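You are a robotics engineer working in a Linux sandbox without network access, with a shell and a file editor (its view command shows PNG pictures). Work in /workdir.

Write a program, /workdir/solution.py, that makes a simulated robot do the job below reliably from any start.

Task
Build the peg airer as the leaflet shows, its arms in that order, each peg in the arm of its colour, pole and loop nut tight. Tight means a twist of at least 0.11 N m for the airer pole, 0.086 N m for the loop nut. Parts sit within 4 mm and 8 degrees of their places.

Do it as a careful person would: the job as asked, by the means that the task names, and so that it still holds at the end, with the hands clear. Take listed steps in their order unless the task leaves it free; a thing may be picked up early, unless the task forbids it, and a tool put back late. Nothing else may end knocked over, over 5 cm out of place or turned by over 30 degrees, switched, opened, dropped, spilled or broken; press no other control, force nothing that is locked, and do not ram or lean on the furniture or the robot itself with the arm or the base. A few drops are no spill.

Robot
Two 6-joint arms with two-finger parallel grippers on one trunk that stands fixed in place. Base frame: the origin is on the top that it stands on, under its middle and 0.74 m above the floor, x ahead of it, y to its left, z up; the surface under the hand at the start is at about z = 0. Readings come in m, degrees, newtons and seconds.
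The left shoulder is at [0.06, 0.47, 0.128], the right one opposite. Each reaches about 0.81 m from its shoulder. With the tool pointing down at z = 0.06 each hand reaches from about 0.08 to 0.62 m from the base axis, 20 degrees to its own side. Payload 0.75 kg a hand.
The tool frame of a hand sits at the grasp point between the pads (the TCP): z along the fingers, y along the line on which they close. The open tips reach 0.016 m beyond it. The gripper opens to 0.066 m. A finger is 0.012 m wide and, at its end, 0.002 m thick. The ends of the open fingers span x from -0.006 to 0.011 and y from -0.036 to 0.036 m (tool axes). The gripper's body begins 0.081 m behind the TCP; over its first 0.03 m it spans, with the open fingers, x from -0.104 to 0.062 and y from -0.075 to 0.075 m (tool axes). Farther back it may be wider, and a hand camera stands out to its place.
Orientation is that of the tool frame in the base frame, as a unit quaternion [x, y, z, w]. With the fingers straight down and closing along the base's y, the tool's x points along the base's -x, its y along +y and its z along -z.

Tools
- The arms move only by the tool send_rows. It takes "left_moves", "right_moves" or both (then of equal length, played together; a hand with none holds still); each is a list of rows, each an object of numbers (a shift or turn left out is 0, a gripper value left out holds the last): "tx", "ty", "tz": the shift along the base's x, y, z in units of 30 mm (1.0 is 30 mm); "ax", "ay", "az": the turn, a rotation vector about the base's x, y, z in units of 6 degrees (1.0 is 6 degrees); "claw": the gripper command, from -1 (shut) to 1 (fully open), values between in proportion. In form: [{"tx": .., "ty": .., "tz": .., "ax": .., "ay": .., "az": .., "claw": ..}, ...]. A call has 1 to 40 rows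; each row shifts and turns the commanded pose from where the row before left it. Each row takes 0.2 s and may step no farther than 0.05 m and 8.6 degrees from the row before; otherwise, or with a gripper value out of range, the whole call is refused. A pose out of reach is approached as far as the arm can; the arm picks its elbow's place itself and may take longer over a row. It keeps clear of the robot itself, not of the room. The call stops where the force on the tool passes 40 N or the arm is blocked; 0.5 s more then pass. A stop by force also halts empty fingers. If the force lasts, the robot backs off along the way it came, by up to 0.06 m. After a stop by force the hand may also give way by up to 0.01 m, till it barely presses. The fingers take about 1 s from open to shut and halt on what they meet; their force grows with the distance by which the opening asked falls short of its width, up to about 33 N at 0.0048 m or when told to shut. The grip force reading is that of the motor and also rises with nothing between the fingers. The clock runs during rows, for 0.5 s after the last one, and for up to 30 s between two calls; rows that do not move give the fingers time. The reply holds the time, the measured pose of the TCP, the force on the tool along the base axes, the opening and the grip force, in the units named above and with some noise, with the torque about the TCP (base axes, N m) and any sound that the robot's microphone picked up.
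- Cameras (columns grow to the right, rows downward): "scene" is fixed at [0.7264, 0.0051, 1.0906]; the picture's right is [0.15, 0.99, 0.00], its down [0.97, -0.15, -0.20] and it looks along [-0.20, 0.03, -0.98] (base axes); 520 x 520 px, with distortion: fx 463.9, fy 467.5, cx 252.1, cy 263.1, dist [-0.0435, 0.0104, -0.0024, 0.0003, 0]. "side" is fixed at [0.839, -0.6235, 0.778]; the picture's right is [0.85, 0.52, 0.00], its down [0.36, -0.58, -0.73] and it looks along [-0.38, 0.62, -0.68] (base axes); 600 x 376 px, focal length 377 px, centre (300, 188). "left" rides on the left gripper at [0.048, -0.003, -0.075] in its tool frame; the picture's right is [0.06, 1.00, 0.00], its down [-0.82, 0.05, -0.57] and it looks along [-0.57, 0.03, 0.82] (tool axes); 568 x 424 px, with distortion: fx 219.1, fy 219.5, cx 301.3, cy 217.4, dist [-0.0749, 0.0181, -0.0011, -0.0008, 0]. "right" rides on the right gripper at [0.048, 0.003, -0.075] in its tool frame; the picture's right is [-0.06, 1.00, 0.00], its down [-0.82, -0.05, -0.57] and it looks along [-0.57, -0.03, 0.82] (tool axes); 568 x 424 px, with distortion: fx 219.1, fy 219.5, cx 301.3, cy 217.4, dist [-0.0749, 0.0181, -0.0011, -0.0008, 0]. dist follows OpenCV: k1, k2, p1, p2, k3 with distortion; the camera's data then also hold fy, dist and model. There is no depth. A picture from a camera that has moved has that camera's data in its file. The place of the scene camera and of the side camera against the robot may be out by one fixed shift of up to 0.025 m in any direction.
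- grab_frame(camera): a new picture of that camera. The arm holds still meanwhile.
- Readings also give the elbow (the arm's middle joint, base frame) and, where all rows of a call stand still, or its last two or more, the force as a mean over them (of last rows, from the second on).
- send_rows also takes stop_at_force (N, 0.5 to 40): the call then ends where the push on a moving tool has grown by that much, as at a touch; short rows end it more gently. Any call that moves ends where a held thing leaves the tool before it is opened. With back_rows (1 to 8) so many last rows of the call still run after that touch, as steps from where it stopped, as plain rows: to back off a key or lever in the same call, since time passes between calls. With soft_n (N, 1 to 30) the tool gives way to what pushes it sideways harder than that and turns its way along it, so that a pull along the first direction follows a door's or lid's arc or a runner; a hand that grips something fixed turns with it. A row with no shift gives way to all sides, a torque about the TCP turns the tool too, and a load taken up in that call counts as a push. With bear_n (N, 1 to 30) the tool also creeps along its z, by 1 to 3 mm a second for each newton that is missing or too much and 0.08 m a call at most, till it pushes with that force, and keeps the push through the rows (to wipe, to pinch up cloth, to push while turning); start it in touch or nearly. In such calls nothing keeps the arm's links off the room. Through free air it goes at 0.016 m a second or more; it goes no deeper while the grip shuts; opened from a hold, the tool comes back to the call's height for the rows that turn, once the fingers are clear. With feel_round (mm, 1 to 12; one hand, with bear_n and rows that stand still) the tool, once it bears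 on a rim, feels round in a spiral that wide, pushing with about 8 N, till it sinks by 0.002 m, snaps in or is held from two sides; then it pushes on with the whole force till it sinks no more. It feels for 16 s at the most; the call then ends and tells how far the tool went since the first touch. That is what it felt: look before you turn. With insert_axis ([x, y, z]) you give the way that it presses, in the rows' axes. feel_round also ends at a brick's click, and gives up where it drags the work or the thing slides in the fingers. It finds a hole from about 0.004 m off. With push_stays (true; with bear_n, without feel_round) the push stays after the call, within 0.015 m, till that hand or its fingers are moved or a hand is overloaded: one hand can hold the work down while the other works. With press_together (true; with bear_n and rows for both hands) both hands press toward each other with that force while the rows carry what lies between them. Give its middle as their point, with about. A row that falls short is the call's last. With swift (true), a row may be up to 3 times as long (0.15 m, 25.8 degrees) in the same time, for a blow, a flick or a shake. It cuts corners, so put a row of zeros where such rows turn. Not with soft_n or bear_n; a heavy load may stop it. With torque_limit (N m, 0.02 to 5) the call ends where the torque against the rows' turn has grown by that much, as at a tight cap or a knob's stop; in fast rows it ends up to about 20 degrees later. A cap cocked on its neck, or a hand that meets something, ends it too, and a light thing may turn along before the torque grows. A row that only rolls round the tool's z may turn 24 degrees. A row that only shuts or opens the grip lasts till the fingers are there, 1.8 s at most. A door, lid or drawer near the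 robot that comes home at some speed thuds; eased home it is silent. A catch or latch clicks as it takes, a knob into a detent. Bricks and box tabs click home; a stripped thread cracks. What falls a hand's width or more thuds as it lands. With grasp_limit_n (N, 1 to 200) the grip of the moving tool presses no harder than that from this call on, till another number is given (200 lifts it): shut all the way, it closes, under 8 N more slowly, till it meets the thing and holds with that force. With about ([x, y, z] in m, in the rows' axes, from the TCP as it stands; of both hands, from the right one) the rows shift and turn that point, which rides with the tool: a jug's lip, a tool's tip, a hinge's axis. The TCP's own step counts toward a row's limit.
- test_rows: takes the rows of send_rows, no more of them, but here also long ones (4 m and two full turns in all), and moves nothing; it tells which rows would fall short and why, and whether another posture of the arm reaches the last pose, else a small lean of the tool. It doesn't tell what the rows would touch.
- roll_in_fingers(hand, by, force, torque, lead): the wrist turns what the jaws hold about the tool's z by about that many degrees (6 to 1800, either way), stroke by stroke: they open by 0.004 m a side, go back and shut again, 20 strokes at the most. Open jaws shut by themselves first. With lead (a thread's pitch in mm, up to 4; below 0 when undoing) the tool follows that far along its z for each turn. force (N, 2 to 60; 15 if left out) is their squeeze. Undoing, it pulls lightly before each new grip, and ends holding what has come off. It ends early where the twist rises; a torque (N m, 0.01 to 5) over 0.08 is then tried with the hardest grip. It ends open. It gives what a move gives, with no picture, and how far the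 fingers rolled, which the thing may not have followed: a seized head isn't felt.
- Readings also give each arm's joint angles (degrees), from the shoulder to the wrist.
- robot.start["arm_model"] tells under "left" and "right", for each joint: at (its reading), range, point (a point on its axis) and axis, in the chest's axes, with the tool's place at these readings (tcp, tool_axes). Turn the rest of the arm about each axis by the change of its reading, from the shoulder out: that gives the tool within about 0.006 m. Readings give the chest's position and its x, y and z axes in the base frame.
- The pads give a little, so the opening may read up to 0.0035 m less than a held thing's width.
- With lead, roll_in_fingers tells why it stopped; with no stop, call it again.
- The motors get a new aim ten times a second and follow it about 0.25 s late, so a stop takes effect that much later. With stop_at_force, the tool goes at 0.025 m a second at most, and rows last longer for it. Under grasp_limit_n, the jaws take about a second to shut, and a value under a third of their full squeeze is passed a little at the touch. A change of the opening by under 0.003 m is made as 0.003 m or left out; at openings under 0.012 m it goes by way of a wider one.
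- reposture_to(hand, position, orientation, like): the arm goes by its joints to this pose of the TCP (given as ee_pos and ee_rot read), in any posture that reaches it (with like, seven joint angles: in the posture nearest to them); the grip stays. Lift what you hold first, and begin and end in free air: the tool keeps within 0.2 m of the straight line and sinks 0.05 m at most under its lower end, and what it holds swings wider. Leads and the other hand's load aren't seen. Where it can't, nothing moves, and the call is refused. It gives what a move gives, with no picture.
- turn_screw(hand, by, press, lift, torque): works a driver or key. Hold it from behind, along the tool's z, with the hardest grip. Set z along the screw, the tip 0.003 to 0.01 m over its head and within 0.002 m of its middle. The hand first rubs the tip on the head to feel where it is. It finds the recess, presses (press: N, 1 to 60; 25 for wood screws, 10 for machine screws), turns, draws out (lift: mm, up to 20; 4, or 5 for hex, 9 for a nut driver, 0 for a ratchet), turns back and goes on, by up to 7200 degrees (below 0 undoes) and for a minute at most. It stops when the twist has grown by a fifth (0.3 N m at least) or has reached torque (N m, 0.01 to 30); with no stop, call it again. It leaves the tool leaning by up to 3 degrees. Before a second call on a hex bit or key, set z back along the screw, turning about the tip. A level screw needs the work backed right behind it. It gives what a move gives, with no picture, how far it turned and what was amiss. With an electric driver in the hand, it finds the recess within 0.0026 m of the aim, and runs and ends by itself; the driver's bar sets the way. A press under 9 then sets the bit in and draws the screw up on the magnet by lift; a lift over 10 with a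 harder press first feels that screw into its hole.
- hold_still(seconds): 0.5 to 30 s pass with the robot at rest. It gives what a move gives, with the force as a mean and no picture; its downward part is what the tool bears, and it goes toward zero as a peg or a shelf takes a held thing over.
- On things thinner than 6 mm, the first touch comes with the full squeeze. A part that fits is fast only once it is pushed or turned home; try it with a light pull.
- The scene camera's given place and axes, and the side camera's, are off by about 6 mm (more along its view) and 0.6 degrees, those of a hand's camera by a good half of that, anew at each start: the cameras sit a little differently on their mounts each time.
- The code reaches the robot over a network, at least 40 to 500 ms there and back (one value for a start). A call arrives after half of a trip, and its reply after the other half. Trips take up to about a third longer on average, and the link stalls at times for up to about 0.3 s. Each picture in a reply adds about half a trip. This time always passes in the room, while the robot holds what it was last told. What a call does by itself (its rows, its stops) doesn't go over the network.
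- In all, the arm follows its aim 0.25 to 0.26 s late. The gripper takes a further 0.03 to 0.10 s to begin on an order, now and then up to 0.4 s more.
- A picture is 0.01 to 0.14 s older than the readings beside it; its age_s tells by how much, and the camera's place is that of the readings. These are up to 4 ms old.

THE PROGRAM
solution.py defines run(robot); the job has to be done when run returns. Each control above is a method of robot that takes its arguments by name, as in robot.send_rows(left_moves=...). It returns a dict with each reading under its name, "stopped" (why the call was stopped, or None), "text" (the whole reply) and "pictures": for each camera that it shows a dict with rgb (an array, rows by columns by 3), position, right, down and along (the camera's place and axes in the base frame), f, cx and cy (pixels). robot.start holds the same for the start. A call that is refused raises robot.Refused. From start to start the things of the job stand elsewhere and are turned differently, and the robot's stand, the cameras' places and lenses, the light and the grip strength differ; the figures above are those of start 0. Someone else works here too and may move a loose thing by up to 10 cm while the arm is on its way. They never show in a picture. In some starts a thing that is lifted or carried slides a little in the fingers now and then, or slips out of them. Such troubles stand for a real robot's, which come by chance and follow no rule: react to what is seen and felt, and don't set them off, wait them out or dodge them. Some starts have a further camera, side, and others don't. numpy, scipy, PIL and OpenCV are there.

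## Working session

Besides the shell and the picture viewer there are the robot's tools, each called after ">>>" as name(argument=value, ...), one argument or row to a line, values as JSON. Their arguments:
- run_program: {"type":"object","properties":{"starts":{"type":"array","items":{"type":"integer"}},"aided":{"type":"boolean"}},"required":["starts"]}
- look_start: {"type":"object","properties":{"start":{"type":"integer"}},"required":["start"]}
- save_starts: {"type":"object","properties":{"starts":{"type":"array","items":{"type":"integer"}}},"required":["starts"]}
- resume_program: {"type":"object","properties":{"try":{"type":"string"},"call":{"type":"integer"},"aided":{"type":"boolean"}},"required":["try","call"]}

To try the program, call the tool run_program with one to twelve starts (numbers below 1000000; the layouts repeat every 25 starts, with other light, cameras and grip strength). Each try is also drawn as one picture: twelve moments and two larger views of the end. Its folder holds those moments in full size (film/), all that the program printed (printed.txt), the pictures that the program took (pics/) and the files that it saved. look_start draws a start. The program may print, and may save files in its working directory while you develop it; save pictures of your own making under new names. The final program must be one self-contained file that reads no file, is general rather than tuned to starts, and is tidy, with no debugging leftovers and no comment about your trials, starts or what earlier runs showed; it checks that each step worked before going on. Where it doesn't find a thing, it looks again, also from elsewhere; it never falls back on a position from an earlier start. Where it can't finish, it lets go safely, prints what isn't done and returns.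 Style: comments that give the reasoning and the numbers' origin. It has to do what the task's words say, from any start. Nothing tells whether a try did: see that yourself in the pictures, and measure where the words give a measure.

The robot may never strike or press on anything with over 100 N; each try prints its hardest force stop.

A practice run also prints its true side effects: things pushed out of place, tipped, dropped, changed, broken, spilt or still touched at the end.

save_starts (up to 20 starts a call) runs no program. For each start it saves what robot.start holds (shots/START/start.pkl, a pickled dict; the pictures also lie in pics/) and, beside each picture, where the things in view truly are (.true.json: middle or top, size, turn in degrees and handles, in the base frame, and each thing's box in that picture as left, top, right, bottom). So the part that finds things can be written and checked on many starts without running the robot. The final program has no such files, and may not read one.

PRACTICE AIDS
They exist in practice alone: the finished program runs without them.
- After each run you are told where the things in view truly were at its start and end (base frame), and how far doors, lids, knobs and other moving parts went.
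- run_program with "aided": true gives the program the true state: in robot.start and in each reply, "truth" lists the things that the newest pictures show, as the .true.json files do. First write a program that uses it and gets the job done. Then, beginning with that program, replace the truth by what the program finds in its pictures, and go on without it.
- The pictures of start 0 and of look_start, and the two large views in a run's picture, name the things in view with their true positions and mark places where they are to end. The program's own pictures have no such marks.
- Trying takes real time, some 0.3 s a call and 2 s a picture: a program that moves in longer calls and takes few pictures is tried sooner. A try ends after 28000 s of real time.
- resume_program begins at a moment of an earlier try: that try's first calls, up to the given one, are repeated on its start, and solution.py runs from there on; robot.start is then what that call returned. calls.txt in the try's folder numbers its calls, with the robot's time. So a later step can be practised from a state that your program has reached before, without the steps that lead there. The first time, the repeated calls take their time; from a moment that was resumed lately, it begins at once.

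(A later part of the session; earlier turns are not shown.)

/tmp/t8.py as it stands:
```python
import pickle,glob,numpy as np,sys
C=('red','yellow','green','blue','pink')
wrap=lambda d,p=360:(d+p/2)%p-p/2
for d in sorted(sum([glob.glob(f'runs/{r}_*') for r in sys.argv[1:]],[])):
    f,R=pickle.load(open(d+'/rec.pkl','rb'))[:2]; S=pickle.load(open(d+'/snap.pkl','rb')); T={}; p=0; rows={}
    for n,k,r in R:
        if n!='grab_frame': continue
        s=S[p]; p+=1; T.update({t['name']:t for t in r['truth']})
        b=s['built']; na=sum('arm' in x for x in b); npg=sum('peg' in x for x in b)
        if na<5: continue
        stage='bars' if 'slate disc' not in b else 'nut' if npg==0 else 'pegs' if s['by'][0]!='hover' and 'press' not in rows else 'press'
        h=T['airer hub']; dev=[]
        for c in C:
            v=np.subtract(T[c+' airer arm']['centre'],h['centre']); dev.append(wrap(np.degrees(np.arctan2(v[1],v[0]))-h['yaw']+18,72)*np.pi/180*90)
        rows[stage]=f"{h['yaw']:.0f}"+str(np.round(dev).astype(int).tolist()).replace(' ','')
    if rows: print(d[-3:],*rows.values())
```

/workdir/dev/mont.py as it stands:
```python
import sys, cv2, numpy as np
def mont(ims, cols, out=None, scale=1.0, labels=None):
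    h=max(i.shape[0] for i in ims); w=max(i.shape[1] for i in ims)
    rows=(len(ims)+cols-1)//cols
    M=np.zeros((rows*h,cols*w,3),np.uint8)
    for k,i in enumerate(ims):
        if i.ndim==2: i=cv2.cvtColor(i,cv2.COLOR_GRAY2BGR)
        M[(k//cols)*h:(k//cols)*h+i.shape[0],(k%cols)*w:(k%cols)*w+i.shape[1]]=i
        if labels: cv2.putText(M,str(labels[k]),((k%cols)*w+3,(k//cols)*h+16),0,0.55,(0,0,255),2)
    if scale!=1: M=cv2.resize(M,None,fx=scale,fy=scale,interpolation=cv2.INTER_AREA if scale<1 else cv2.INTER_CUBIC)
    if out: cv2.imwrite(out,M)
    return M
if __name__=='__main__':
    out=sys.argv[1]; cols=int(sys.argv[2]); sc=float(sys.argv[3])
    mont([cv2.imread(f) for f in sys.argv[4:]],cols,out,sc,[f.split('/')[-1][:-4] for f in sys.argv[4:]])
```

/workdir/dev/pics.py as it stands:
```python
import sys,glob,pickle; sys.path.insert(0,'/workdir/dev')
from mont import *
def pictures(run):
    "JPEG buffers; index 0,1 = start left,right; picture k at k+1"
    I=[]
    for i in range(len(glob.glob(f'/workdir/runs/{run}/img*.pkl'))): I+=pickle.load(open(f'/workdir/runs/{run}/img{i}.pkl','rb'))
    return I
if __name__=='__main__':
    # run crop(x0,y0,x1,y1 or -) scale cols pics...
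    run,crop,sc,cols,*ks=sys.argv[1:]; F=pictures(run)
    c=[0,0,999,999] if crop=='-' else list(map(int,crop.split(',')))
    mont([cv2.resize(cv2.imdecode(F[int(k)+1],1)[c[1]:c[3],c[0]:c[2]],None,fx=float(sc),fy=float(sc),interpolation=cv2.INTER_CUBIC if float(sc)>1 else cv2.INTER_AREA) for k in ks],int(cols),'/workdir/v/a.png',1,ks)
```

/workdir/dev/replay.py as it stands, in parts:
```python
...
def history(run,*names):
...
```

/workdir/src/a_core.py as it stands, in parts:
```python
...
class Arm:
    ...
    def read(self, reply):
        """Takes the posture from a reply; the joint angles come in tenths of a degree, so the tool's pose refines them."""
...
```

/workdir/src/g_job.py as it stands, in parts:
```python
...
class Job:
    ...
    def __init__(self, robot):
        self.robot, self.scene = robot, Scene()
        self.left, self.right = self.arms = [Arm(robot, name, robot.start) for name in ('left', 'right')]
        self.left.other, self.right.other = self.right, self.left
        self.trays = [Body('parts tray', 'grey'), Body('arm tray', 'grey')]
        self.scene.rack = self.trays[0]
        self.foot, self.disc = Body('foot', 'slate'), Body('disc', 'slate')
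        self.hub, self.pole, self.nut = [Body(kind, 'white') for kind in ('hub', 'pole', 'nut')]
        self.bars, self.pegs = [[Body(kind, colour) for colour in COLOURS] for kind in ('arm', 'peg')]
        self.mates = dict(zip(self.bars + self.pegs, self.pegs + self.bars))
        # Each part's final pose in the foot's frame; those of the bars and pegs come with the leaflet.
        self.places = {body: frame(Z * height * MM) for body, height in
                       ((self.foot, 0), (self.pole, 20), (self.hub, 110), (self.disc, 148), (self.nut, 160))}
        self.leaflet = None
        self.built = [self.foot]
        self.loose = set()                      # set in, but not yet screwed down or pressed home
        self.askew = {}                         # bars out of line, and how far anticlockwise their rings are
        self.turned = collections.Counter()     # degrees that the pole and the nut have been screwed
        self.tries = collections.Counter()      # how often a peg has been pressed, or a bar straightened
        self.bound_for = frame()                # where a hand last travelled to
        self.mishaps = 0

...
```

>>> run_program(
  starts=[210,214,224,200,203,217,218,220],
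  aided=true,
)

```text
start 210: the program ran to its end; ended at 2070 s after 1108 calls; force stops 1, the hardest at 40 N; side effects: none; picture: runs/042_start210/film.png
truly, at the start (base frame, m): airer foot middle [0.48, 0.041, 0.016], turned 60.0 degrees; airer hub middle [0.52, 0.255, 0.023], turned 93.0 degrees; red airer arm middle [0.585, -0.32, 0.022], turned 80.0 degrees; red swivel peg middle [0.435, 0.443, 0.038], turned 151.0 degrees; yellow airer arm middle [0.453, -0.296, 0.022], turned 80.0 degrees; yellow swivel peg middle [0.65, 0.109, 0.038], turned -103.0 degrees; green airer arm middle [0.541, -0.312, 0.022], turned 80.0 degrees; green swivel peg middle [0.31, 0.427, 0.038], turned 104.0 degrees; blue airer arm middle [0.408, -0.288, 0.022], turned 80.0 degrees; blue swivel peg middle [0.349, 0.311, 0.038], turned -12.0 degrees; pink airer arm middle [0.497, -0.304, 0.022], turned 80.0 degrees; pink swivel peg middle [0.595, 0.2, 0.017], turned -140.0 degrees; clamp disc middle [0.602, 0.26, 0.01], turned 93.0 degrees; airer pole middle [0.509, 0.385, 0.08], turned 93.0 degrees; loop nut middle [0.595, 0.38, 0.029], turned 93.0 degrees; airer leaflet middle [0.176, 0.007, 0.133], turned 90.0 degrees
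truly, at the end (base frame, m): airer foot middle [0.388, 0.052, 0.016], turned 62.0 degrees; airer hub middle [0.388, 0.051, 0.129], turned 137.0 degrees; red airer arm middle [0.469, 0.012, 0.132], turned -26.0 degrees; red swivel peg middle [0.523, -0.015, 0.122], turned -162.0 degrees; yellow airer arm middle [0.451, 0.116, 0.132], turned 46.0 degrees; yellow swivel peg middle [0.493, 0.159, 0.122], turned -139.0 degrees; green airer arm middle [0.346, 0.131, 0.132], turned 119.0 degrees; green swivel peg middle [0.317, 0.184, 0.122], turned 31.0 degrees; blue airer arm middle [0.3, 0.036, 0.132], turned -170.0 degrees; blue swivel peg middle [0.24, 0.026, 0.123], turned -122.0 degrees; pink airer arm middle [0.378, -0.038, 0.132], turned -96.0 degrees; pink swivel peg middle [0.372, -0.098, 0.122], turned 47.0 degrees; clamp disc middle [0.389, 0.051, 0.154], turned -39.0 degrees; airer pole middle [0.388, 0.052, 0.096], turned 76.0 degrees; loop nut middle [0.388, 0.052, 0.185], turned -166.0 degrees; airer parts tray middle [0.528, 0.316, 0.037], turned 94.0 degrees
The white pole is screwed down with 0.36 N m.
The white nut is screwed down with 0.30 N m.
['TROUBLE the right arm was stopped', 'TROUBLE the pink peg is not where it was', 'TROUBLE the pink peg is not where it was', 'TROUBLE the pink peg is not where it was']

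start 214: the program ran to its end; ended at 1704 s after 999 calls; force stops 0; side effects: none; picture: runs/042_start214/film.png
truly, at the start (base frame, m): airer foot middle [0.484, 0.069, 0.016], turned 95.0 degrees; airer hub middle [0.498, 0.31, 0.023], turned 90.0 degrees; red airer arm middle [0.574, -0.27, 0.022], turned 90.0 degrees; red swivel peg middle [0.329, 0.414, 0.038], turned -119.0 degrees; yellow airer arm middle [0.439, -0.271, 0.022], turned 90.0 degrees; yellow swivel peg middle [0.678, 0.187, 0.009], turned 128.0 degrees; green airer arm middle [0.529, -0.27, 0.022], turned 90.0 degrees; green swivel peg middle [0.318, 0.495, 0.038], turned -62.0 degrees; blue airer arm middle [0.394, -0.271, 0.022], turned 90.0 degrees; blue swivel peg middle [0.686, 0.32, 0.038], turned 151.0 degrees; pink airer arm middle [0.484, -0.271, 0.022], turned 90.0 degrees; pink swivel peg middle [0.478, 0.222, 0.038], turned -7.0 degrees; clamp disc middle [0.58, 0.31, 0.01], turned 90.0 degrees; airer pole middle [0.495, 0.44, 0.08], turned 90.0 degrees; loop nut middle [0.58, 0.43, 0.029], turned 90.0 degrees; airer leaflet middle [0.201, 0.087, 0.133], turned 85.0 degrees
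truly, at the end (base frame, m): airer foot middle [0.411, 0.064, 0.016], turned 98.0 degrees; airer hub middle [0.411, 0.063, 0.129], turned 140.0 degrees; red airer arm middle [0.494, 0.03, 0.132], turned -22.0 degrees; red swivel peg middle [0.55, 0.007, 0.123], turned 109.0 degrees; yellow airer arm middle [0.47, 0.132, 0.132], turned 49.0 degrees; yellow swivel peg middle [0.509, 0.177, 0.123], turned 103.0 degrees; green airer arm middle [0.364, 0.14, 0.132], turned 122.0 degrees; green swivel peg middle [0.333, 0.191, 0.122], turned -147.0 degrees; blue airer arm middle [0.324, 0.043, 0.132], turned -167.0 degrees; blue swivel peg middle [0.264, 0.03, 0.123], turned 21.0 degrees; pink airer arm middle [0.405, -0.026, 0.132], turned -94.0 degrees; pink swivel peg middle [0.4, -0.086, 0.122], turned 65.0 degrees; clamp disc middle [0.412, 0.064, 0.154], turned 14.0 degrees; airer pole middle [0.411, 0.064, 0.096], turned 106.0 degrees; loop nut middle [0.411, 0.064, 0.185], turned 35.0 degrees; airer parts tray middle [0.51, 0.37, 0.037], turned 90.0 degrees
The white pole is screwed down with 0.34 N m.
The white nut is screwed down with 0.30 N m.
[]

start 224: the program ran to its end; ended at 1597 s after 920 calls; force stops 0; side effects: none; picture: runs/042_start224/film.png
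truly, at the start (base frame, m): airer foot middle [0.463, -0.027, 0.016], turned 97.0 degrees; airer hub middle [0.471, 0.254, 0.023], turned 92.0 degrees; red airer arm middle [0.579, -0.286, 0.022], turned 98.0 degrees; red swivel peg middle [0.667, 0.29, 0.038], turned -66.0 degrees; yellow airer arm middle [0.445, -0.305, 0.022], turned 98.0 degrees; yellow swivel peg middle [0.531, 0.445, 0.038], turned 57.0 degrees; green airer arm middle [0.534, -0.292, 0.022], turned 98.0 degrees; green swivel peg middle [0.331, 0.426, 0.038], turned -4.0 degrees; blue airer arm middle [0.4, -0.312, 0.022], turned 98.0 degrees; blue swivel peg middle [0.596, 0.368, 0.017], turned 54.0 degrees; pink airer arm middle [0.49, -0.299, 0.022], turned 98.0 degrees; pink swivel peg middle [0.539, 0.186, 0.038], turned -98.0 degrees; clamp disc middle [0.554, 0.257, 0.01], turned 92.0 degrees; airer pole middle [0.464, 0.384, 0.08], turned 92.0 degrees; loop nut middle [0.55, 0.377, 0.029], turned 92.0 degrees; airer leaflet middle [0.191, 0.051, 0.133], turned 96.0 degrees
truly, at the end (base frame, m): airer foot middle [0.403, 0.064, 0.016], turned 92.0 degrees; airer hub middle [0.403, 0.065, 0.129], turned 136.0 degrees; red airer arm middle [0.483, 0.025, 0.132], turned -26.0 degrees; red swivel peg middle [0.537, -0.001, 0.123], turned -56.0 degrees; yellow airer arm middle [0.466, 0.129, 0.132], turned 45.0 degrees; yellow swivel peg middle [0.509, 0.171, 0.122], turned 30.0 degrees; green airer arm middle [0.361, 0.144, 0.132], turned 118.0 degrees; green swivel peg middle [0.333, 0.197, 0.122], turned -41.0 degrees; blue airer arm middle [0.314, 0.05, 0.132], turned -171.0 degrees; blue swivel peg middle [0.254, 0.04, 0.122], turned -28.0 degrees; pink airer arm middle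 [0.389, -0.024, 0.132], turned -99.0 degrees; pink swivel peg middle [0.38, -0.084, 0.122], turned -27.0 degrees; clamp disc middle [0.404, 0.064, 0.154], turned -179.0 degrees; airer pole middle [0.403, 0.064, 0.096], turned -30.0 degrees; loop nut middle [0.403, 0.064, 0.185], turned -94.0 degrees; airer parts tray middle [0.481, 0.315, 0.037], turned 92.0 degrees
The white pole is screwed down with 0.32 N m.
The white nut is screwed down with 0.32 N m.
[]

start 200: the program ran to its end; ended at 1899 s after 1029 calls; force stops 0; side effects: none; picture: runs/042_start200/film.png
truly, at the start (base frame, m): airer foot middle [0.453, -0.029, 0.016], turned 98.0 degrees; airer hub middle [0.498, 0.26, 0.023], turned 90.0 degrees; red airer arm middle [0.566, -0.303, 0.022], turned 106.0 degrees; red swivel peg middle [0.361, 0.416, 0.038], turned 125.0 degrees; yellow airer arm middle [0.436, -0.341, 0.022], turned 106.0 degrees; yellow swivel peg middle [0.47, 0.176, 0.038], turned -161.0 degrees; green airer arm middle [0.522, -0.316, 0.022], turned 106.0 degrees; green swivel peg middle [0.352, 0.276, 0.038], turned -100.0 degrees; blue airer arm middle [0.393, -0.353, 0.022], turned 106.0 degrees; blue swivel peg middle [0.374, 0.186, 0.038], turned 95.0 degrees; pink airer arm middle [0.479, -0.328, 0.022], turned 106.0 degrees; pink swivel peg middle [0.651, 0.227, 0.038], turned 109.0 degrees; clamp disc middle [0.58, 0.26, 0.01], turned 90.0 degrees; airer pole middle [0.495, 0.39, 0.08], turned 90.0 degrees; loop nut middle [0.58, 0.38, 0.029], turned 90.0 degrees; airer leaflet middle [0.175, 0.01, 0.133], turned 84.0 degrees
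truly, at the end (base frame, m): airer foot middle [0.396, 0.064, 0.016], turned 102.0 degrees; airer hub middle [0.396, 0.064, 0.129], turned 136.0 degrees; red airer arm middle [0.478, 0.026, 0.132], turned -25.0 degrees; red swivel peg middle [0.532, 0.001, 0.122], turned 148.0 degrees; yellow airer arm middle [0.458, 0.129, 0.132], turned 47.0 degrees; yellow swivel peg middle [0.5, 0.173, 0.122], turned -91.0 degrees; green airer arm middle [0.355, 0.144, 0.132], turned 117.0 degrees; green swivel peg middle [0.327, 0.197, 0.122], turned -79.0 degrees; blue airer arm middle [0.308, 0.049, 0.132], turned -170.0 degrees; blue swivel peg middle [0.248, 0.038, 0.122], turned -121.0 degrees; pink airer arm middle [0.383, -0.025, 0.132], turned -99.0 degrees; pink swivel peg middle [0.374, -0.084, 0.123], turned 94.0 degrees; clamp disc middle [0.396, 0.065, 0.154], turned -179.0 degrees; airer pole middle [0.396, 0.064, 0.096], turned 85.0 degrees; loop nut middle [0.396, 0.064, 0.185], turned 137.0 degrees; airer parts tray middle [0.51, 0.321, 0.037], turned 90.0 degrees
The white pole is screwed down with 0.27 N m.
The white nut is screwed down with 0.27 N m.
[]

start 203: the program ran to its end; ended at 1168 s after 472 calls; force stops 0; side effects: none; picture: runs/042_start203/film.png
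truly, at the start (base frame, m): airer foot middle [0.455, -0.002, 0.016], turned 80.0 degrees; airer hub middle [0.519, 0.255, 0.023], turned 89.0 degrees; red airer arm middle [0.585, -0.368, 0.022], turned 76.0 degrees; red swivel peg middle [0.659, 0.366, 0.017], turned -40.0 degrees; yellow airer arm middle [0.454, -0.336, 0.022], turned 76.0 degrees; yellow swivel peg middle [0.485, 0.191, 0.038], turned 2.0 degrees; green airer arm middle [0.541, -0.357, 0.022], turned 76.0 degrees; green swivel peg middle [0.323, 0.408, 0.038], turned 21.0 degrees; blue airer arm middle [0.41, -0.326, 0.022], turned 76.0 degrees; blue swivel peg middle [0.673, 0.201, 0.038], turned -80.0 degrees; pink airer arm middle [0.498, -0.347, 0.022], turned 76.0 degrees; pink swivel peg middle [0.443, 0.146, 0.038], turned -97.0 degrees; clamp disc middle [0.601, 0.254, 0.01], turned 89.0 degrees; airer pole middle [0.519, 0.385, 0.08], turned 89.0 degrees; loop nut middle [0.603, 0.373, 0.029], turned 89.0 degrees; airer leaflet middle [0.19, 0.048, 0.133], turned 89.0 degrees
truly, at the end (base frame, m): airer foot middle [0.405, 0.06, 0.016], turned 83.0 degrees; airer hub middle [0.405, 0.06, 0.129], turned 21.0 degrees; red airer arm middle [0.585, -0.368, 0.022], turned 76.0 degrees; red swivel peg middle [0.661, 0.369, 0.017], turned -40.0 degrees; yellow airer arm middle [0.454, -0.336, 0.022], turned 76.0 degrees; yellow swivel peg middle [0.433, 0.404, 0.048], turned 129.0 degrees; green airer arm middle [0.343, -0.179, 0.008], turned -89.0 degrees; green swivel peg middle [0.323, 0.408, 0.038], turned 21.0 degrees; blue airer arm middle [0.41, -0.326, 0.022], turned 76.0 degrees; blue swivel peg middle [0.675, 0.201, 0.038], turned -83.0 degrees; pink airer arm middle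 [0.498, -0.347, 0.022], turned 76.0 degrees; pink swivel peg middle [0.432, 0.274, 0.048], turned -52.0 degrees; clamp disc middle [0.604, 0.255, 0.01], turned 89.0 degrees; airer pole middle [0.405, 0.06, 0.096], turned 133.0 degrees; loop nut middle [0.606, 0.375, 0.029], turned 89.0 degrees; airer arm tray middle [0.508, -0.353, 0.012], turned 76.0 degrees
The white pole is screwed down with 0.33 N m.
Stopped, because the red arm cannot be picked up.
Not done: the red arm is not fitted.
Not done: the yellow arm is not fitted.
Not done: the green arm is not fitted.
Not done: the blue arm is not fitted.
Not done: the pink arm is not fitted.
Not done: the slate disc is not fitted.
Not done: the white nut is not fitted.
Not done: the red peg is not fitted.
Not done: the yellow peg is not fitted.
Not done: the green peg is not fitted.
Not done: the blue peg is not fitted.
Not done: the pink peg is not fitted.
['TROUBLE the airer is not where it was', 'TROUBLE the airer is not where it was', 'TROUBLE the red arm cannot be picked up', 'TROUBLE the red arm cannot be picked up']

start 217: the program ran to its end; ended at 1920 s after 994 calls; force stops 0; side effects: none; picture: runs/042_start217/film.png
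truly, at the start (base frame, m): airer foot middle [0.463, 0.016, 0.016], turned 93.0 degrees; airer hub middle [0.52, 0.302, 0.023], turned 90.0 degrees; red airer arm middle [0.57, -0.291, 0.022], turned 82.0 degrees; red swivel peg middle [0.662, 0.412, 0.017], turned 115.0 degrees; yellow airer arm middle [0.437, -0.272, 0.022], turned 82.0 degrees; yellow swivel peg middle [0.349, 0.218, 0.038], turned -176.0 degrees; green airer arm middle [0.526, -0.284, 0.022], turned 82.0 degrees; green swivel peg middle [0.663, 0.365, 0.017], turned 120.0 degrees; blue airer arm middle [0.392, -0.265, 0.022], turned 82.0 degrees; blue swivel peg middle [0.415, 0.499, 0.038], turned -16.0 degrees; pink airer arm middle [0.481, -0.278, 0.022], turned 82.0 degrees; pink swivel peg middle [0.42, 0.234, 0.038], turned -25.0 degrees; clamp disc middle [0.602, 0.302, 0.01], turned 90.0 degrees; airer pole middle [0.518, 0.432, 0.08], turned 90.0 degrees; loop nut middle [0.602, 0.422, 0.029], turned 90.0 degrees; airer leaflet middle [0.182, 0.089, 0.133], turned 96.0 degrees
truly, at the end (base frame, m): airer foot middle [0.398, 0.061, 0.016], turned 94.0 degrees; airer hub middle [0.398, 0.061, 0.129], turned -150.0 degrees; red airer arm middle [0.481, 0.025, 0.132], turned -23.0 degrees; red swivel peg middle [0.536, 0.002, 0.122], turned 54.0 degrees; yellow airer arm middle [0.458, 0.128, 0.132], turned 48.0 degrees; yellow swivel peg middle [0.499, 0.172, 0.122], turned -43.0 degrees; green airer arm middle [0.354, 0.14, 0.132], turned 119.0 degrees; green swivel peg middle [0.326, 0.192, 0.122], turned 15.0 degrees; blue airer arm middle [0.31, 0.042, 0.132], turned -168.0 degrees; blue swivel peg middle [0.25, 0.03, 0.123], turned -66.0 degrees; pink airer arm middle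 [0.389, -0.028, 0.132], turned -96.0 degrees; pink swivel peg middle [0.382, -0.088, 0.122], turned -84.0 degrees; clamp disc middle [0.399, 0.061, 0.154], turned 62.0 degrees; airer pole middle [0.398, 0.061, 0.096], turned 78.0 degrees; loop nut middle [0.398, 0.061, 0.185], turned 132.0 degrees; airer parts tray middle [0.535, 0.361, 0.037], turned 89.0 degrees
The white pole is screwed down with 0.38 N m.
The white nut is screwed down with 0.31 N m.
[]

start 218: the program ran to its end; ended at 1604 s after 1003 calls; force stops 0; side effects: none; picture: runs/042_start218/film.png
truly, at the start (base frame, m): airer foot middle [0.445, 0.028, 0.016], turned 104.0 degrees; airer hub middle [0.512, 0.248, 0.023], turned 94.0 degrees; red airer arm middle [0.583, -0.302, 0.022], turned 103.0 degrees; red swivel peg middle [0.327, 0.371, 0.038], turned -64.0 degrees; yellow airer arm middle [0.451, -0.332, 0.022], turned 103.0 degrees; yellow swivel peg middle [0.372, 0.238, 0.038], turned -116.0 degrees; green airer arm middle [0.539, -0.312, 0.022], turned 103.0 degrees; green swivel peg middle [0.658, 0.401, 0.038], turned 170.0 degrees; blue airer arm middle [0.407, -0.343, 0.022], turned 103.0 degrees; blue swivel peg middle [0.537, 0.482, 0.038], turned -116.0 degrees; pink airer arm middle [0.495, -0.322, 0.022], turned 103.0 degrees; pink swivel peg middle [0.628, 0.447, 0.038], turned 51.0 degrees; clamp disc middle [0.594, 0.254, 0.01], turned 94.0 degrees; airer pole middle [0.5, 0.378, 0.08], turned 94.0 degrees; loop nut middle [0.586, 0.374, 0.029], turned 94.0 degrees; airer leaflet middle [0.161, -0.027, 0.133], turned 91.0 degrees
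truly, at the end (base frame, m): airer foot middle [0.376, 0.041, 0.016], turned 107.0 degrees; airer hub middle [0.376, 0.041, 0.129], turned 145.0 degrees; red airer arm middle [0.462, 0.016, 0.132], turned -16.0 degrees; red swivel peg middle [0.52, -0.001, 0.122], turned -176.0 degrees; yellow airer arm middle [0.428, 0.115, 0.132], turned 55.0 degrees; yellow swivel peg middle [0.463, 0.164, 0.122], turned -156.0 degrees; green airer arm middle [0.321, 0.113, 0.132], turned 127.0 degrees; green swivel peg middle [0.285, 0.161, 0.122], turned 168.0 degrees; blue airer arm middle [0.291, 0.011, 0.132], turned -160.0 degrees; blue swivel peg middle [0.234, -0.009, 0.122], turned 119.0 degrees; pink airer arm middle [0.378, -0.049, 0.132], turned -89.0 degrees; pink swivel peg middle [0.379, -0.109, 0.122], turned -63.0 degrees; clamp disc middle [0.376, 0.041, 0.154], turned -54.0 degrees; airer pole middle [0.376, 0.041, 0.096], turned 9.0 degrees; loop nut middle [0.376, 0.041, 0.185], turned -137.0 degrees; airer arm tray middle [0.508, -0.323, 0.012], turned 103.0 degrees
The white pole is screwed down with 0.29 N m.
The white nut is screwed down with 0.34 N m.
[]

start 220: the program ran to its end; ended at 1806 s after 967 calls; force stops 0; side effects: none; picture: runs/042_start220/film.png
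truly, at the start (base frame, m): airer foot middle [0.477, -0.079, 0.016], turned 72.0 degrees; airer hub middle [0.498, 0.21, 0.023], turned 90.0 degrees; red airer arm middle [0.582, -0.335, 0.022], turned 85.0 degrees; red swivel peg middle [0.537, 0.119, 0.038], turned 164.0 degrees; yellow airer arm middle [0.448, -0.324, 0.022], turned 85.0 degrees; yellow swivel peg middle [0.617, 0.256, 0.013], turned -174.0 degrees; green airer arm middle [0.537, -0.331, 0.022], turned 85.0 degrees; green swivel peg middle [0.348, 0.345, 0.038], turned 155.0 degrees; blue airer arm middle [0.403, -0.32, 0.022], turned 85.0 degrees; blue swivel peg middle [0.371, 0.41, 0.038], turned 90.0 degrees; pink airer arm middle [0.493, -0.328, 0.022], turned 85.0 degrees; pink swivel peg middle [0.635, 0.413, 0.038], turned -67.0 degrees; clamp disc middle [0.58, 0.21, 0.01], turned 90.0 degrees; airer pole middle [0.495, 0.34, 0.08], turned 90.0 degrees; loop nut middle [0.58, 0.33, 0.029], turned 90.0 degrees; airer leaflet middle [0.187, -0.062, 0.133], turned 90.0 degrees
truly, at the end (base frame, m): airer foot middle [0.404, 0.066, 0.016], turned 71.0 degrees; airer hub middle [0.404, 0.065, 0.129], turned 133.0 degrees; red airer arm middle [0.483, 0.022, 0.132], turned -29.0 degrees; red swivel peg middle [0.536, -0.006, 0.122], turned 37.0 degrees; yellow airer arm middle [0.47, 0.127, 0.132], turned 43.0 degrees; yellow swivel peg middle [0.514, 0.167, 0.122], turned -19.0 degrees; green airer arm middle [0.366, 0.147, 0.132], turned 115.0 degrees; green swivel peg middle [0.34, 0.202, 0.122], turned 74.0 degrees; blue airer arm middle [0.315, 0.055, 0.132], turned -173.0 degrees; blue swivel peg middle [0.254, 0.048, 0.123], turned 11.0 degrees; pink airer arm middle [0.387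, -0.023, 0.132], turned -101.0 degrees; pink swivel peg middle [0.376, -0.082, 0.122], turned -82.0 degrees; clamp disc middle [0.404, 0.065, 0.154], turned -148.0 degrees; airer pole middle [0.404, 0.066, 0.096], turned -8.0 degrees; loop nut middle [0.404, 0.066, 0.185], turned -171.0 degrees; airer arm tray middle [0.504, -0.332, 0.012], turned 85.0 degrees
The white pole is screwed down with 0.33 N m.
The white nut is screwed down with 0.36 N m.
[]
```

```bash
cd /workdir; python3 /tmp/t8.py 042; for r in runs/042_*; do echo $r $(grep " skew\| straighten" $r/log.txt | cut -d' ' -f4- | sed 's/straighten//;s/ arm//'); done
```

```text
200 136[0,1,0,-1,0] 136[-2,-1,0,-2,-3] 136[0,0,0,-1,-3] 136[2,1,-1,-1,0]
210 139[0,0,-1,-1,0] 139[-1,-1,-2,-1,-1] 139[-1,-2,-2,-1,1] 137[-1,-2,-2,-2,1]
214 138[0,-1,-1,-1,-1] 140[0,0,0,0,1] 140[0,-1,-1,1,2] 140[0,-1,-1,-2,0]
217 -149[-1,-1,-1,0,0] -150[0,-1,-1,-1,1] -150[0,-1,-1,-1,0] -150[1,0,-1,0,0]
218 144[1,0,0,0,1] 145[-1,1,0,0,-1] 147[-1,-1,-1,-1,-2] 145[1,0,1,1,0]
220 136[0,1,0,-1,0] 134[0,-1,-2,-1,0] 136[0,-2,-2,-2,-1] 133[1,0,0,-1,0]
224 136[0,1,1,0,1] 136[0,0,0,-1,-1] 136[0,1,0,-1,-1] 136[-1,-1,0,-1,-1]
runs/042_start200 skew [ 0.6 2.4 -0.2 -1.6 -3.1] pink -3.13 right skew [ 2. 2.9 -1.4 -3.5 -2.4] blue -3.49 left yellow 2.86 left skew [ 2.3 1.7 -0.8 -0.5 -1.5]
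runs/042_start203
runs/042_start210 skew [-2.3 -2.4 -1. -1.6 3.1] pink 3.14 right skew [-2.3 -2.6 -1.5 -1.7 3.4] pink 3.39 right skew [-2.2 -2.5 -1.1 -1.6 3. ]
runs/042_start214 skew [-0.4 -4.4 -3.6 -1.9 2.9] skew [-0.4 -4.2 -3.7 -2.1 4.5] pink 4.53 right green -3.68 left yellow -4.18 left skew [-0.3 -1.3 -0.7 -1.8 1.4]
runs/042_start217 skew [ 2.2 0.2 -2. -4.7 4.1] pink 4.1 right blue -4.71 left skew [ 2.5 0.9 -1.4 0.8 2.3]
runs/042_start218 skew [ 0.1 -1.6 -0.4 -1. -2.8] skew [-0. -2.5 -0.4 -0.1 -2.9] pink -2.87 right skew [ 0.2 -2.1 0.4 -0. -1. ]
runs/042_start220 skew [ 0.3 -2.8 -1.2 -1.2 -1.3] yellow -2.83 left skew [ 0.8 -1.1 -0.6 -0.7 0.6]
runs/042_start224 skew [-0.2 -1.9 1.4 -1.1 -1.6]
```

```bash
cd /workdir && grep -v "settle\|stroke\|grip\| seat" runs/042_start203/log.txt | awk 'NR<=4 || /TROUBLE|SEARCH|REVIEW|mount|foot|airer/' | cut -c1-190 | head -44; python3 - <<'E'
exec(open('/workdir/dev/replay.py').read())
history('042_start203','airer arm')
E
```

```text
104 c52 p24 matches 8405 3463 599 4.69
104 c52 p24 leaflet 0.88 15 [ 9.7 74.7 129.9 -122.5 -7.3] ('red', 'yellow', 'green', 'blue', 'pink')
104 c52 p24 survey wrong []
104 c52 p24 spot [399. 62. 0.]
240 c116 p33 refit slate foot 0.91  53 [ 0.8 0.37 -0.59 -0.04 0.02 -0. ] | err [0.9, 0.3, -0.6] tilt 0/0
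260 c130 p34 refit slate foot 0.8  51 [-1.3 -2.7 0. 0. 0. 0. ] | err [0.1, 0.2, 0.0] tilt 0/0
274 c134 p35 refit slate foot 0.9  62 [-0.3 -1.3 -0.7 0.1 0. 0. ] | err [-0.3, -1.1, -0.7] tilt 0/0
294 c150 p36 refit slate foot 0.59  63 [0.14 0.02 0. 0. 0. 0. ] | err [0.3, -1.0, 0.0] tilt 0/0
294 c150 p36 mount white pole
318 c162 p39 refit slate foot 0.88  51 [ 0.6 1.3 -0. 0. -0. -0. ] | err [0.9, 0.3, -0.0] tilt 0/0
320 c164 p40 refit slate foot 0.91  104 [ 0.5 1.5 -0.1 0. -0. -0. ] | err [0.7, 0.5, -0.1] tilt 0/0
342 c187 p42 refit slate foot 0.79 [80, 62] 131 [ 1.4 -1. 0. 0. 0. 0. ] | err [0.1, -0.5, -0.6] tilt 0/0
346 c189 p43 refit slate foot 0.87  131 [-0.19 0. 0. 0. 0. 0. ] | err [-0.1, -0.5, -0.6] tilt 0/0
420 c242 p44 refit slate foot 0.78 [80, 62] 132 [ 0.38 -0.59 0. 0. 0. 0. ] | err [0.3, -1.1, -0.1] tilt 0/0
420 c242 p44 mount white hub
442 c253 p47 refit slate foot 0.27 [11, -9] 150 [ 2. -2.1 0. 0. 0. 0. ] | err [0.3, -1.1, -0.1] tilt 0/0
442 c253 p47 TROUBLE the airer is not where it was
444 c255 p47 SEARCH slate foot | err [0.2, -0.4, 0.0] tilt 0/0
492 c272 p55 refit slate foot 0.69 [266, 194] 542 [ 0.04 -0.24 0. 0. 0. 0. ] | err [0.3, -0.6, 0.0] tilt 0/0
492 c272 p55 mount white hub
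504 c276 p57 refit slate foot 0.26 [10, -10] 150 [ 3.1 -0.9 0. 0. 0. 0. ] | err [0.3, -0.6, 0.0] tilt 0/0
504 c276 p57 TROUBLE the airer is not where it was
524 c288 p58 SEARCH slate foot | err [0.2, -0.8, 0.0] tilt 0/0
540 c297 p62 refit slate foot 0.88  461 [-0.06 -0.12 0. 0. 0. 0. ] | err [0.2, -0.9, 0.0] tilt 0/0
540 c297 p62 mount white hub
550 c299 p63 SEARCH white hub | err [-0.7, -0.1, -1.1] tilt 0/0
692 c393 p72 refit airer 0.81  160 [ 2.4 -0.4 0. 0. 0. 3.1] | err [-0.5, -0.3, -0.5] tilt 0/0
692 c393 p72 mount red arm
764 c414 p74 TROUBLE the red arm cannot be picked up
764 c414 p74 mount red arm
764 c414 p74 SEARCH red arm | err [-0.2, 0.4, 1.5] tilt 0/0
840 c426 p78 TROUBLE the red arm cannot be picked up
840 c426 p78 mount red arm
840 c426 p78 SEARCH red arm | err [-0.3, 0.6, 1.4] tilt 0/0
913 c437 p82 TROUBLE the red arm cannot be picked up
913 c437 p82 mount red arm
913 c437 p82 SEARCH red arm | err [-0.3, 0.4, 1.1] tilt 0/0
986 c448 p86 TROUBLE the red arm cannot be picked up
986 c448 p86 mount red arm
986 c448 p86 SEARCH red arm | err [-0.2, 0.5, 1.3] tilt 0/0
1059 c459 p90 TROUBLE the red arm cannot be picked up
1059 c459 p90 mount red arm
1059 c459 p90 SEARCH red arm | err [-0.1, 0.5, 1.2] tilt 0/0
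1132 c470 p94 TROUBLE the red arm cannot be picked up
p None 1 c 6 red airer arm [0.585, -0.368, 0.022] 76.0 0
p None 1 c 6 yellow airer arm [0.454, -0.336, 0.022] 76.0 0
p None 1 c 6 green airer arm [0.541, -0.357, 0.022] 76.0 0
p None 1 c 6 blue airer arm [0.41, -0.326, 0.022] 76.0 0
p None 1 c 6 pink airer arm [0.498, -0.347, 0.022] 76.0 0
p None 1 c 6 airer arm tray [0.508, -0.353, 0.012] 76.0 0
p 73 74 c 406 green airer arm [0.342, -0.178, 0.045] -90.0 8
p 74 75 c 418 green airer arm [0.343, -0.179, 0.008] -89.0 8
```

```bash
cd /workdir && grep -h " matches" runs/04[12]*/log.txt | cut -d' ' -f5- | tr '\n' ';'; echo; sed -n '/420 c242 p44 direction/,/764 c414 p74 TROUBLE/p' runs/042_start203/log.txt | grep -v "peg\|tray\|settle\|nut\|disc\| arm 0" | cut -d' ' -f2- | cut -c1-160 | head -60; python3 dev/pics.py 042_start203 130,60,470,330 1 4 46 47 57 70
```

```text
8802 3660 591 3.26;8353 3580 854 2.34;8177 3559 756 2.23;8306 3229 402 5.69;8189 3518 269 2.2;7373 2851 390 6.48;8444 3508 310 4.28;8530 3909 936 1.24;8195 3558 629 2.39;8405 3463 599 4.69;8327 3861 724 1.05;7964 3214 447 4.95;8821 3775 987 3.14;9123 4070 668 1.96;8528 3665 786 2.66;8206 3285 491 4.99;
c242 p44 direction [4. 4.1 1.3 0.4 0.4 0.4 0.5 0.6 0.8 1.1 1.6 2.6]
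c242 p44 mount white hub
c242 p44 direct white hub 3.8 10 (0.008, False) 0 False
c244 p45 refit white hub 0.96  113 [ 2.8 0.8 -0. 0. -0. 0.6] | err [-0.3, -0.5, -1.2] tilt 0/0
c247 p45 grip white hub 20.7
c251 p46 refit white hub 0.92  72 [ 0.05 -0.11 -0.18 0.07 -0.21 0.43] | err [0.3, -0.8, 0.0] tilt 1/1
c251 p46 refit white pole 0.0  16 [-0.01 -0.02 0. -0. 0. 0. ] | err [0.3, -1.1, -0.1] tilt 0/0
c253 p47 refit white hub 0.94  72 [ 0.05 -0.1 -0.21 0.09 -0.18 0.42] | err [-0.3, 0.1, -0.0] tilt 0/0
c253 p47 refit white pole 0.14  24 [-0.89 0.73 -0. 0.01 0.01 0. ] | err [0.3, -1.1, -0.1] tilt 0/0
c253 p47 refit slate foot 0.27 [11, -9] 150 [ 2. -2.1 0. 0. 0. 0. ] | err [0.3, -1.1, -0.1] tilt 0/0
c253 p47 TROUBLE the airer is not where it was
c255 p47 SEARCH slate foot | err [0.2, -0.4, 0.0] tilt 0/0
c272 p55 refit slate foot 0.69 [266, 194] 542 [ 0.04 -0.24 0. 0. 0. 0. ] | err [0.3, -0.6, 0.0] tilt 0/0
c272 p55 refit white pole 0.83  237 [ 0.08 -0.49 0.4 -0.66 -0.06 -0. ] | err [0.3, -0.2, 0.4] tilt 1/0
c272 p55 mount white hub
c274 p56 refit white hub 0.83  72 [ 0.08 -0.14 -0.16 -0.01 -0.35 0.13] | err [-0.2, -0.3, -0.6] tilt 1/0
c274 p56 refit white pole 0.26  18 [ 0.25 -0.14 0. -0. -0. 0. ] | err [0.3, -0.6, 0.0] tilt 0/0
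c276 p57 refit white hub 0.84  72 [ 0.07 -0.12 -0.17 0.02 -0.38 0.1 ] | err [-0.3, 0.2, -0.0] tilt 0/0
c276 p57 refit white pole 0.18  28 [ 0.25 -0.13 0. -0. -0. 0. ] | err [0.3, -0.6, 0.0] tilt 0/0
c276 p57 refit slate foot 0.26 [10, -10] 150 [ 3.1 -0.9 0. 0. 0. 0. ] | err [0.3, -0.6, 0.0] tilt 0/0
c276 p57 TROUBLE the airer is not where it was
c280 p58 refit white hub 0.91  72 [ 0.07 -0.12 -0.19 -0.05 -0.39 0.04] | err [0.1, -0.3, -0.1] tilt 0/0
c284 p58 seat 3 [-963.3, -964.0] [[-0.2, 0.4, -964.0, 0.0]] floor -963.77
c288 p58 SEARCH slate foot | err [0.2, -0.8, 0.0] tilt 0/0
c297 p62 refit white hub 0.96  168 [-0.29 -0.09 -0.12 -0.01 -0.02 0.49] | err [-0.5, -0.2, -0.8] tilt 0/0
c297 p62 refit slate foot 0.88  461 [-0.06 -0.12 0. 0. 0. 0. ] | err [0.2, -0.9, 0.0] tilt 0/0
c297 p62 refit white pole 0.96  207 [ 0.03 -0.16 0.66 -0.35 -0.07 -0. ] | err [0.1, -0.6, 0.7] tilt 0/0
c297 p62 mount white hub
c297 p62 direct white hub 3.9 10 (0.008, False) 0 False
c299 p63 refit white hub 0.03  113 [ 0.2 1.3 0. 0. -0. 0. ] | err [40.5, -40.2, -0.8] tilt 0/0
c299 p63 SEARCH white hub | err [-0.7, -0.1, -1.1] tilt 0/0
c309 p67 direct white hub 4.2 -15 (0.008, False) 0 False
c311 p68 refit white hub 0.96  108 [ 0.12 0.1 -0.1 -0.01 0.01 -0.14] | err [-0.6, -0.0, -1.2] tilt 0/0
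c316 p68 grip white hub 19.7
c321 p69 refit white hub 0.86  66 [-0.37 -0.07 0.02 0.08 -0.57 -0.45] | err [-1.0, -0.5, -1.1] tilt 1/1
c321 p69 refit white pole 0.0  13 [ 0.32 0.02 -0. 0. -0. 0. ] | err [0.2, -0.9, 0.0] tilt 0/0
c323 p70 refit white hub 0.89  66 [-0.54 -0.06 0.3 0.07 0.03 -0.42] | err [-0.3, -0.6, -0.8] tilt 1/1
c323 p70 refit white pole 0.0  13 [ 0.25 -0.01 -0. -0. -0. -0. ] | err [0.2, -0.9, 0.0] tilt 0/0
c386 p70 seat 62 [5.5, -1.4, -6.5, -15.1, -15.5, -24.3, -29.5, -34.1, -34.6, -34.9, -35.5, -35.6, -36.5, -37.0, -37.8, -39.3, -39.5, -39.6, -39.2, -42.0, -42.1,
c388 p71 refit white hub 0.91  61 [-0.9 0.1 -0.1 -0.2 3.9 -0.6] | err [-0.5, -0.3, -0.8] tilt 2/2
c388 p71 height [ 2.6 0.4 -0.3] True
c393 p72 refit airer 0.81  160 [ 2.4 -0.4 0. 0. 0. 3.1] | err [-0.5, -0.3, -0.5] tilt 0/0
c393 p72 refit white hub 0.96  108 [ 0.11 -0.05 -0.57 -0.14 -0.33 0.05] | err [-0.5, -0.4, -1.1] tilt 0/0
c393 p72 mount red arm
c393 p72 via green arm [ 340. -110.7 1. ] 0.99 7.14 -26 0.01 0 False
c402 p73 grip green arm 10.9
c410 p74 seat 3 [-974.5, -975.2] [[-0.3, -0.1, -975.2, 0.0]] floor -975.87
c414 p74 TROUBLE the red arm cannot be picked up
```

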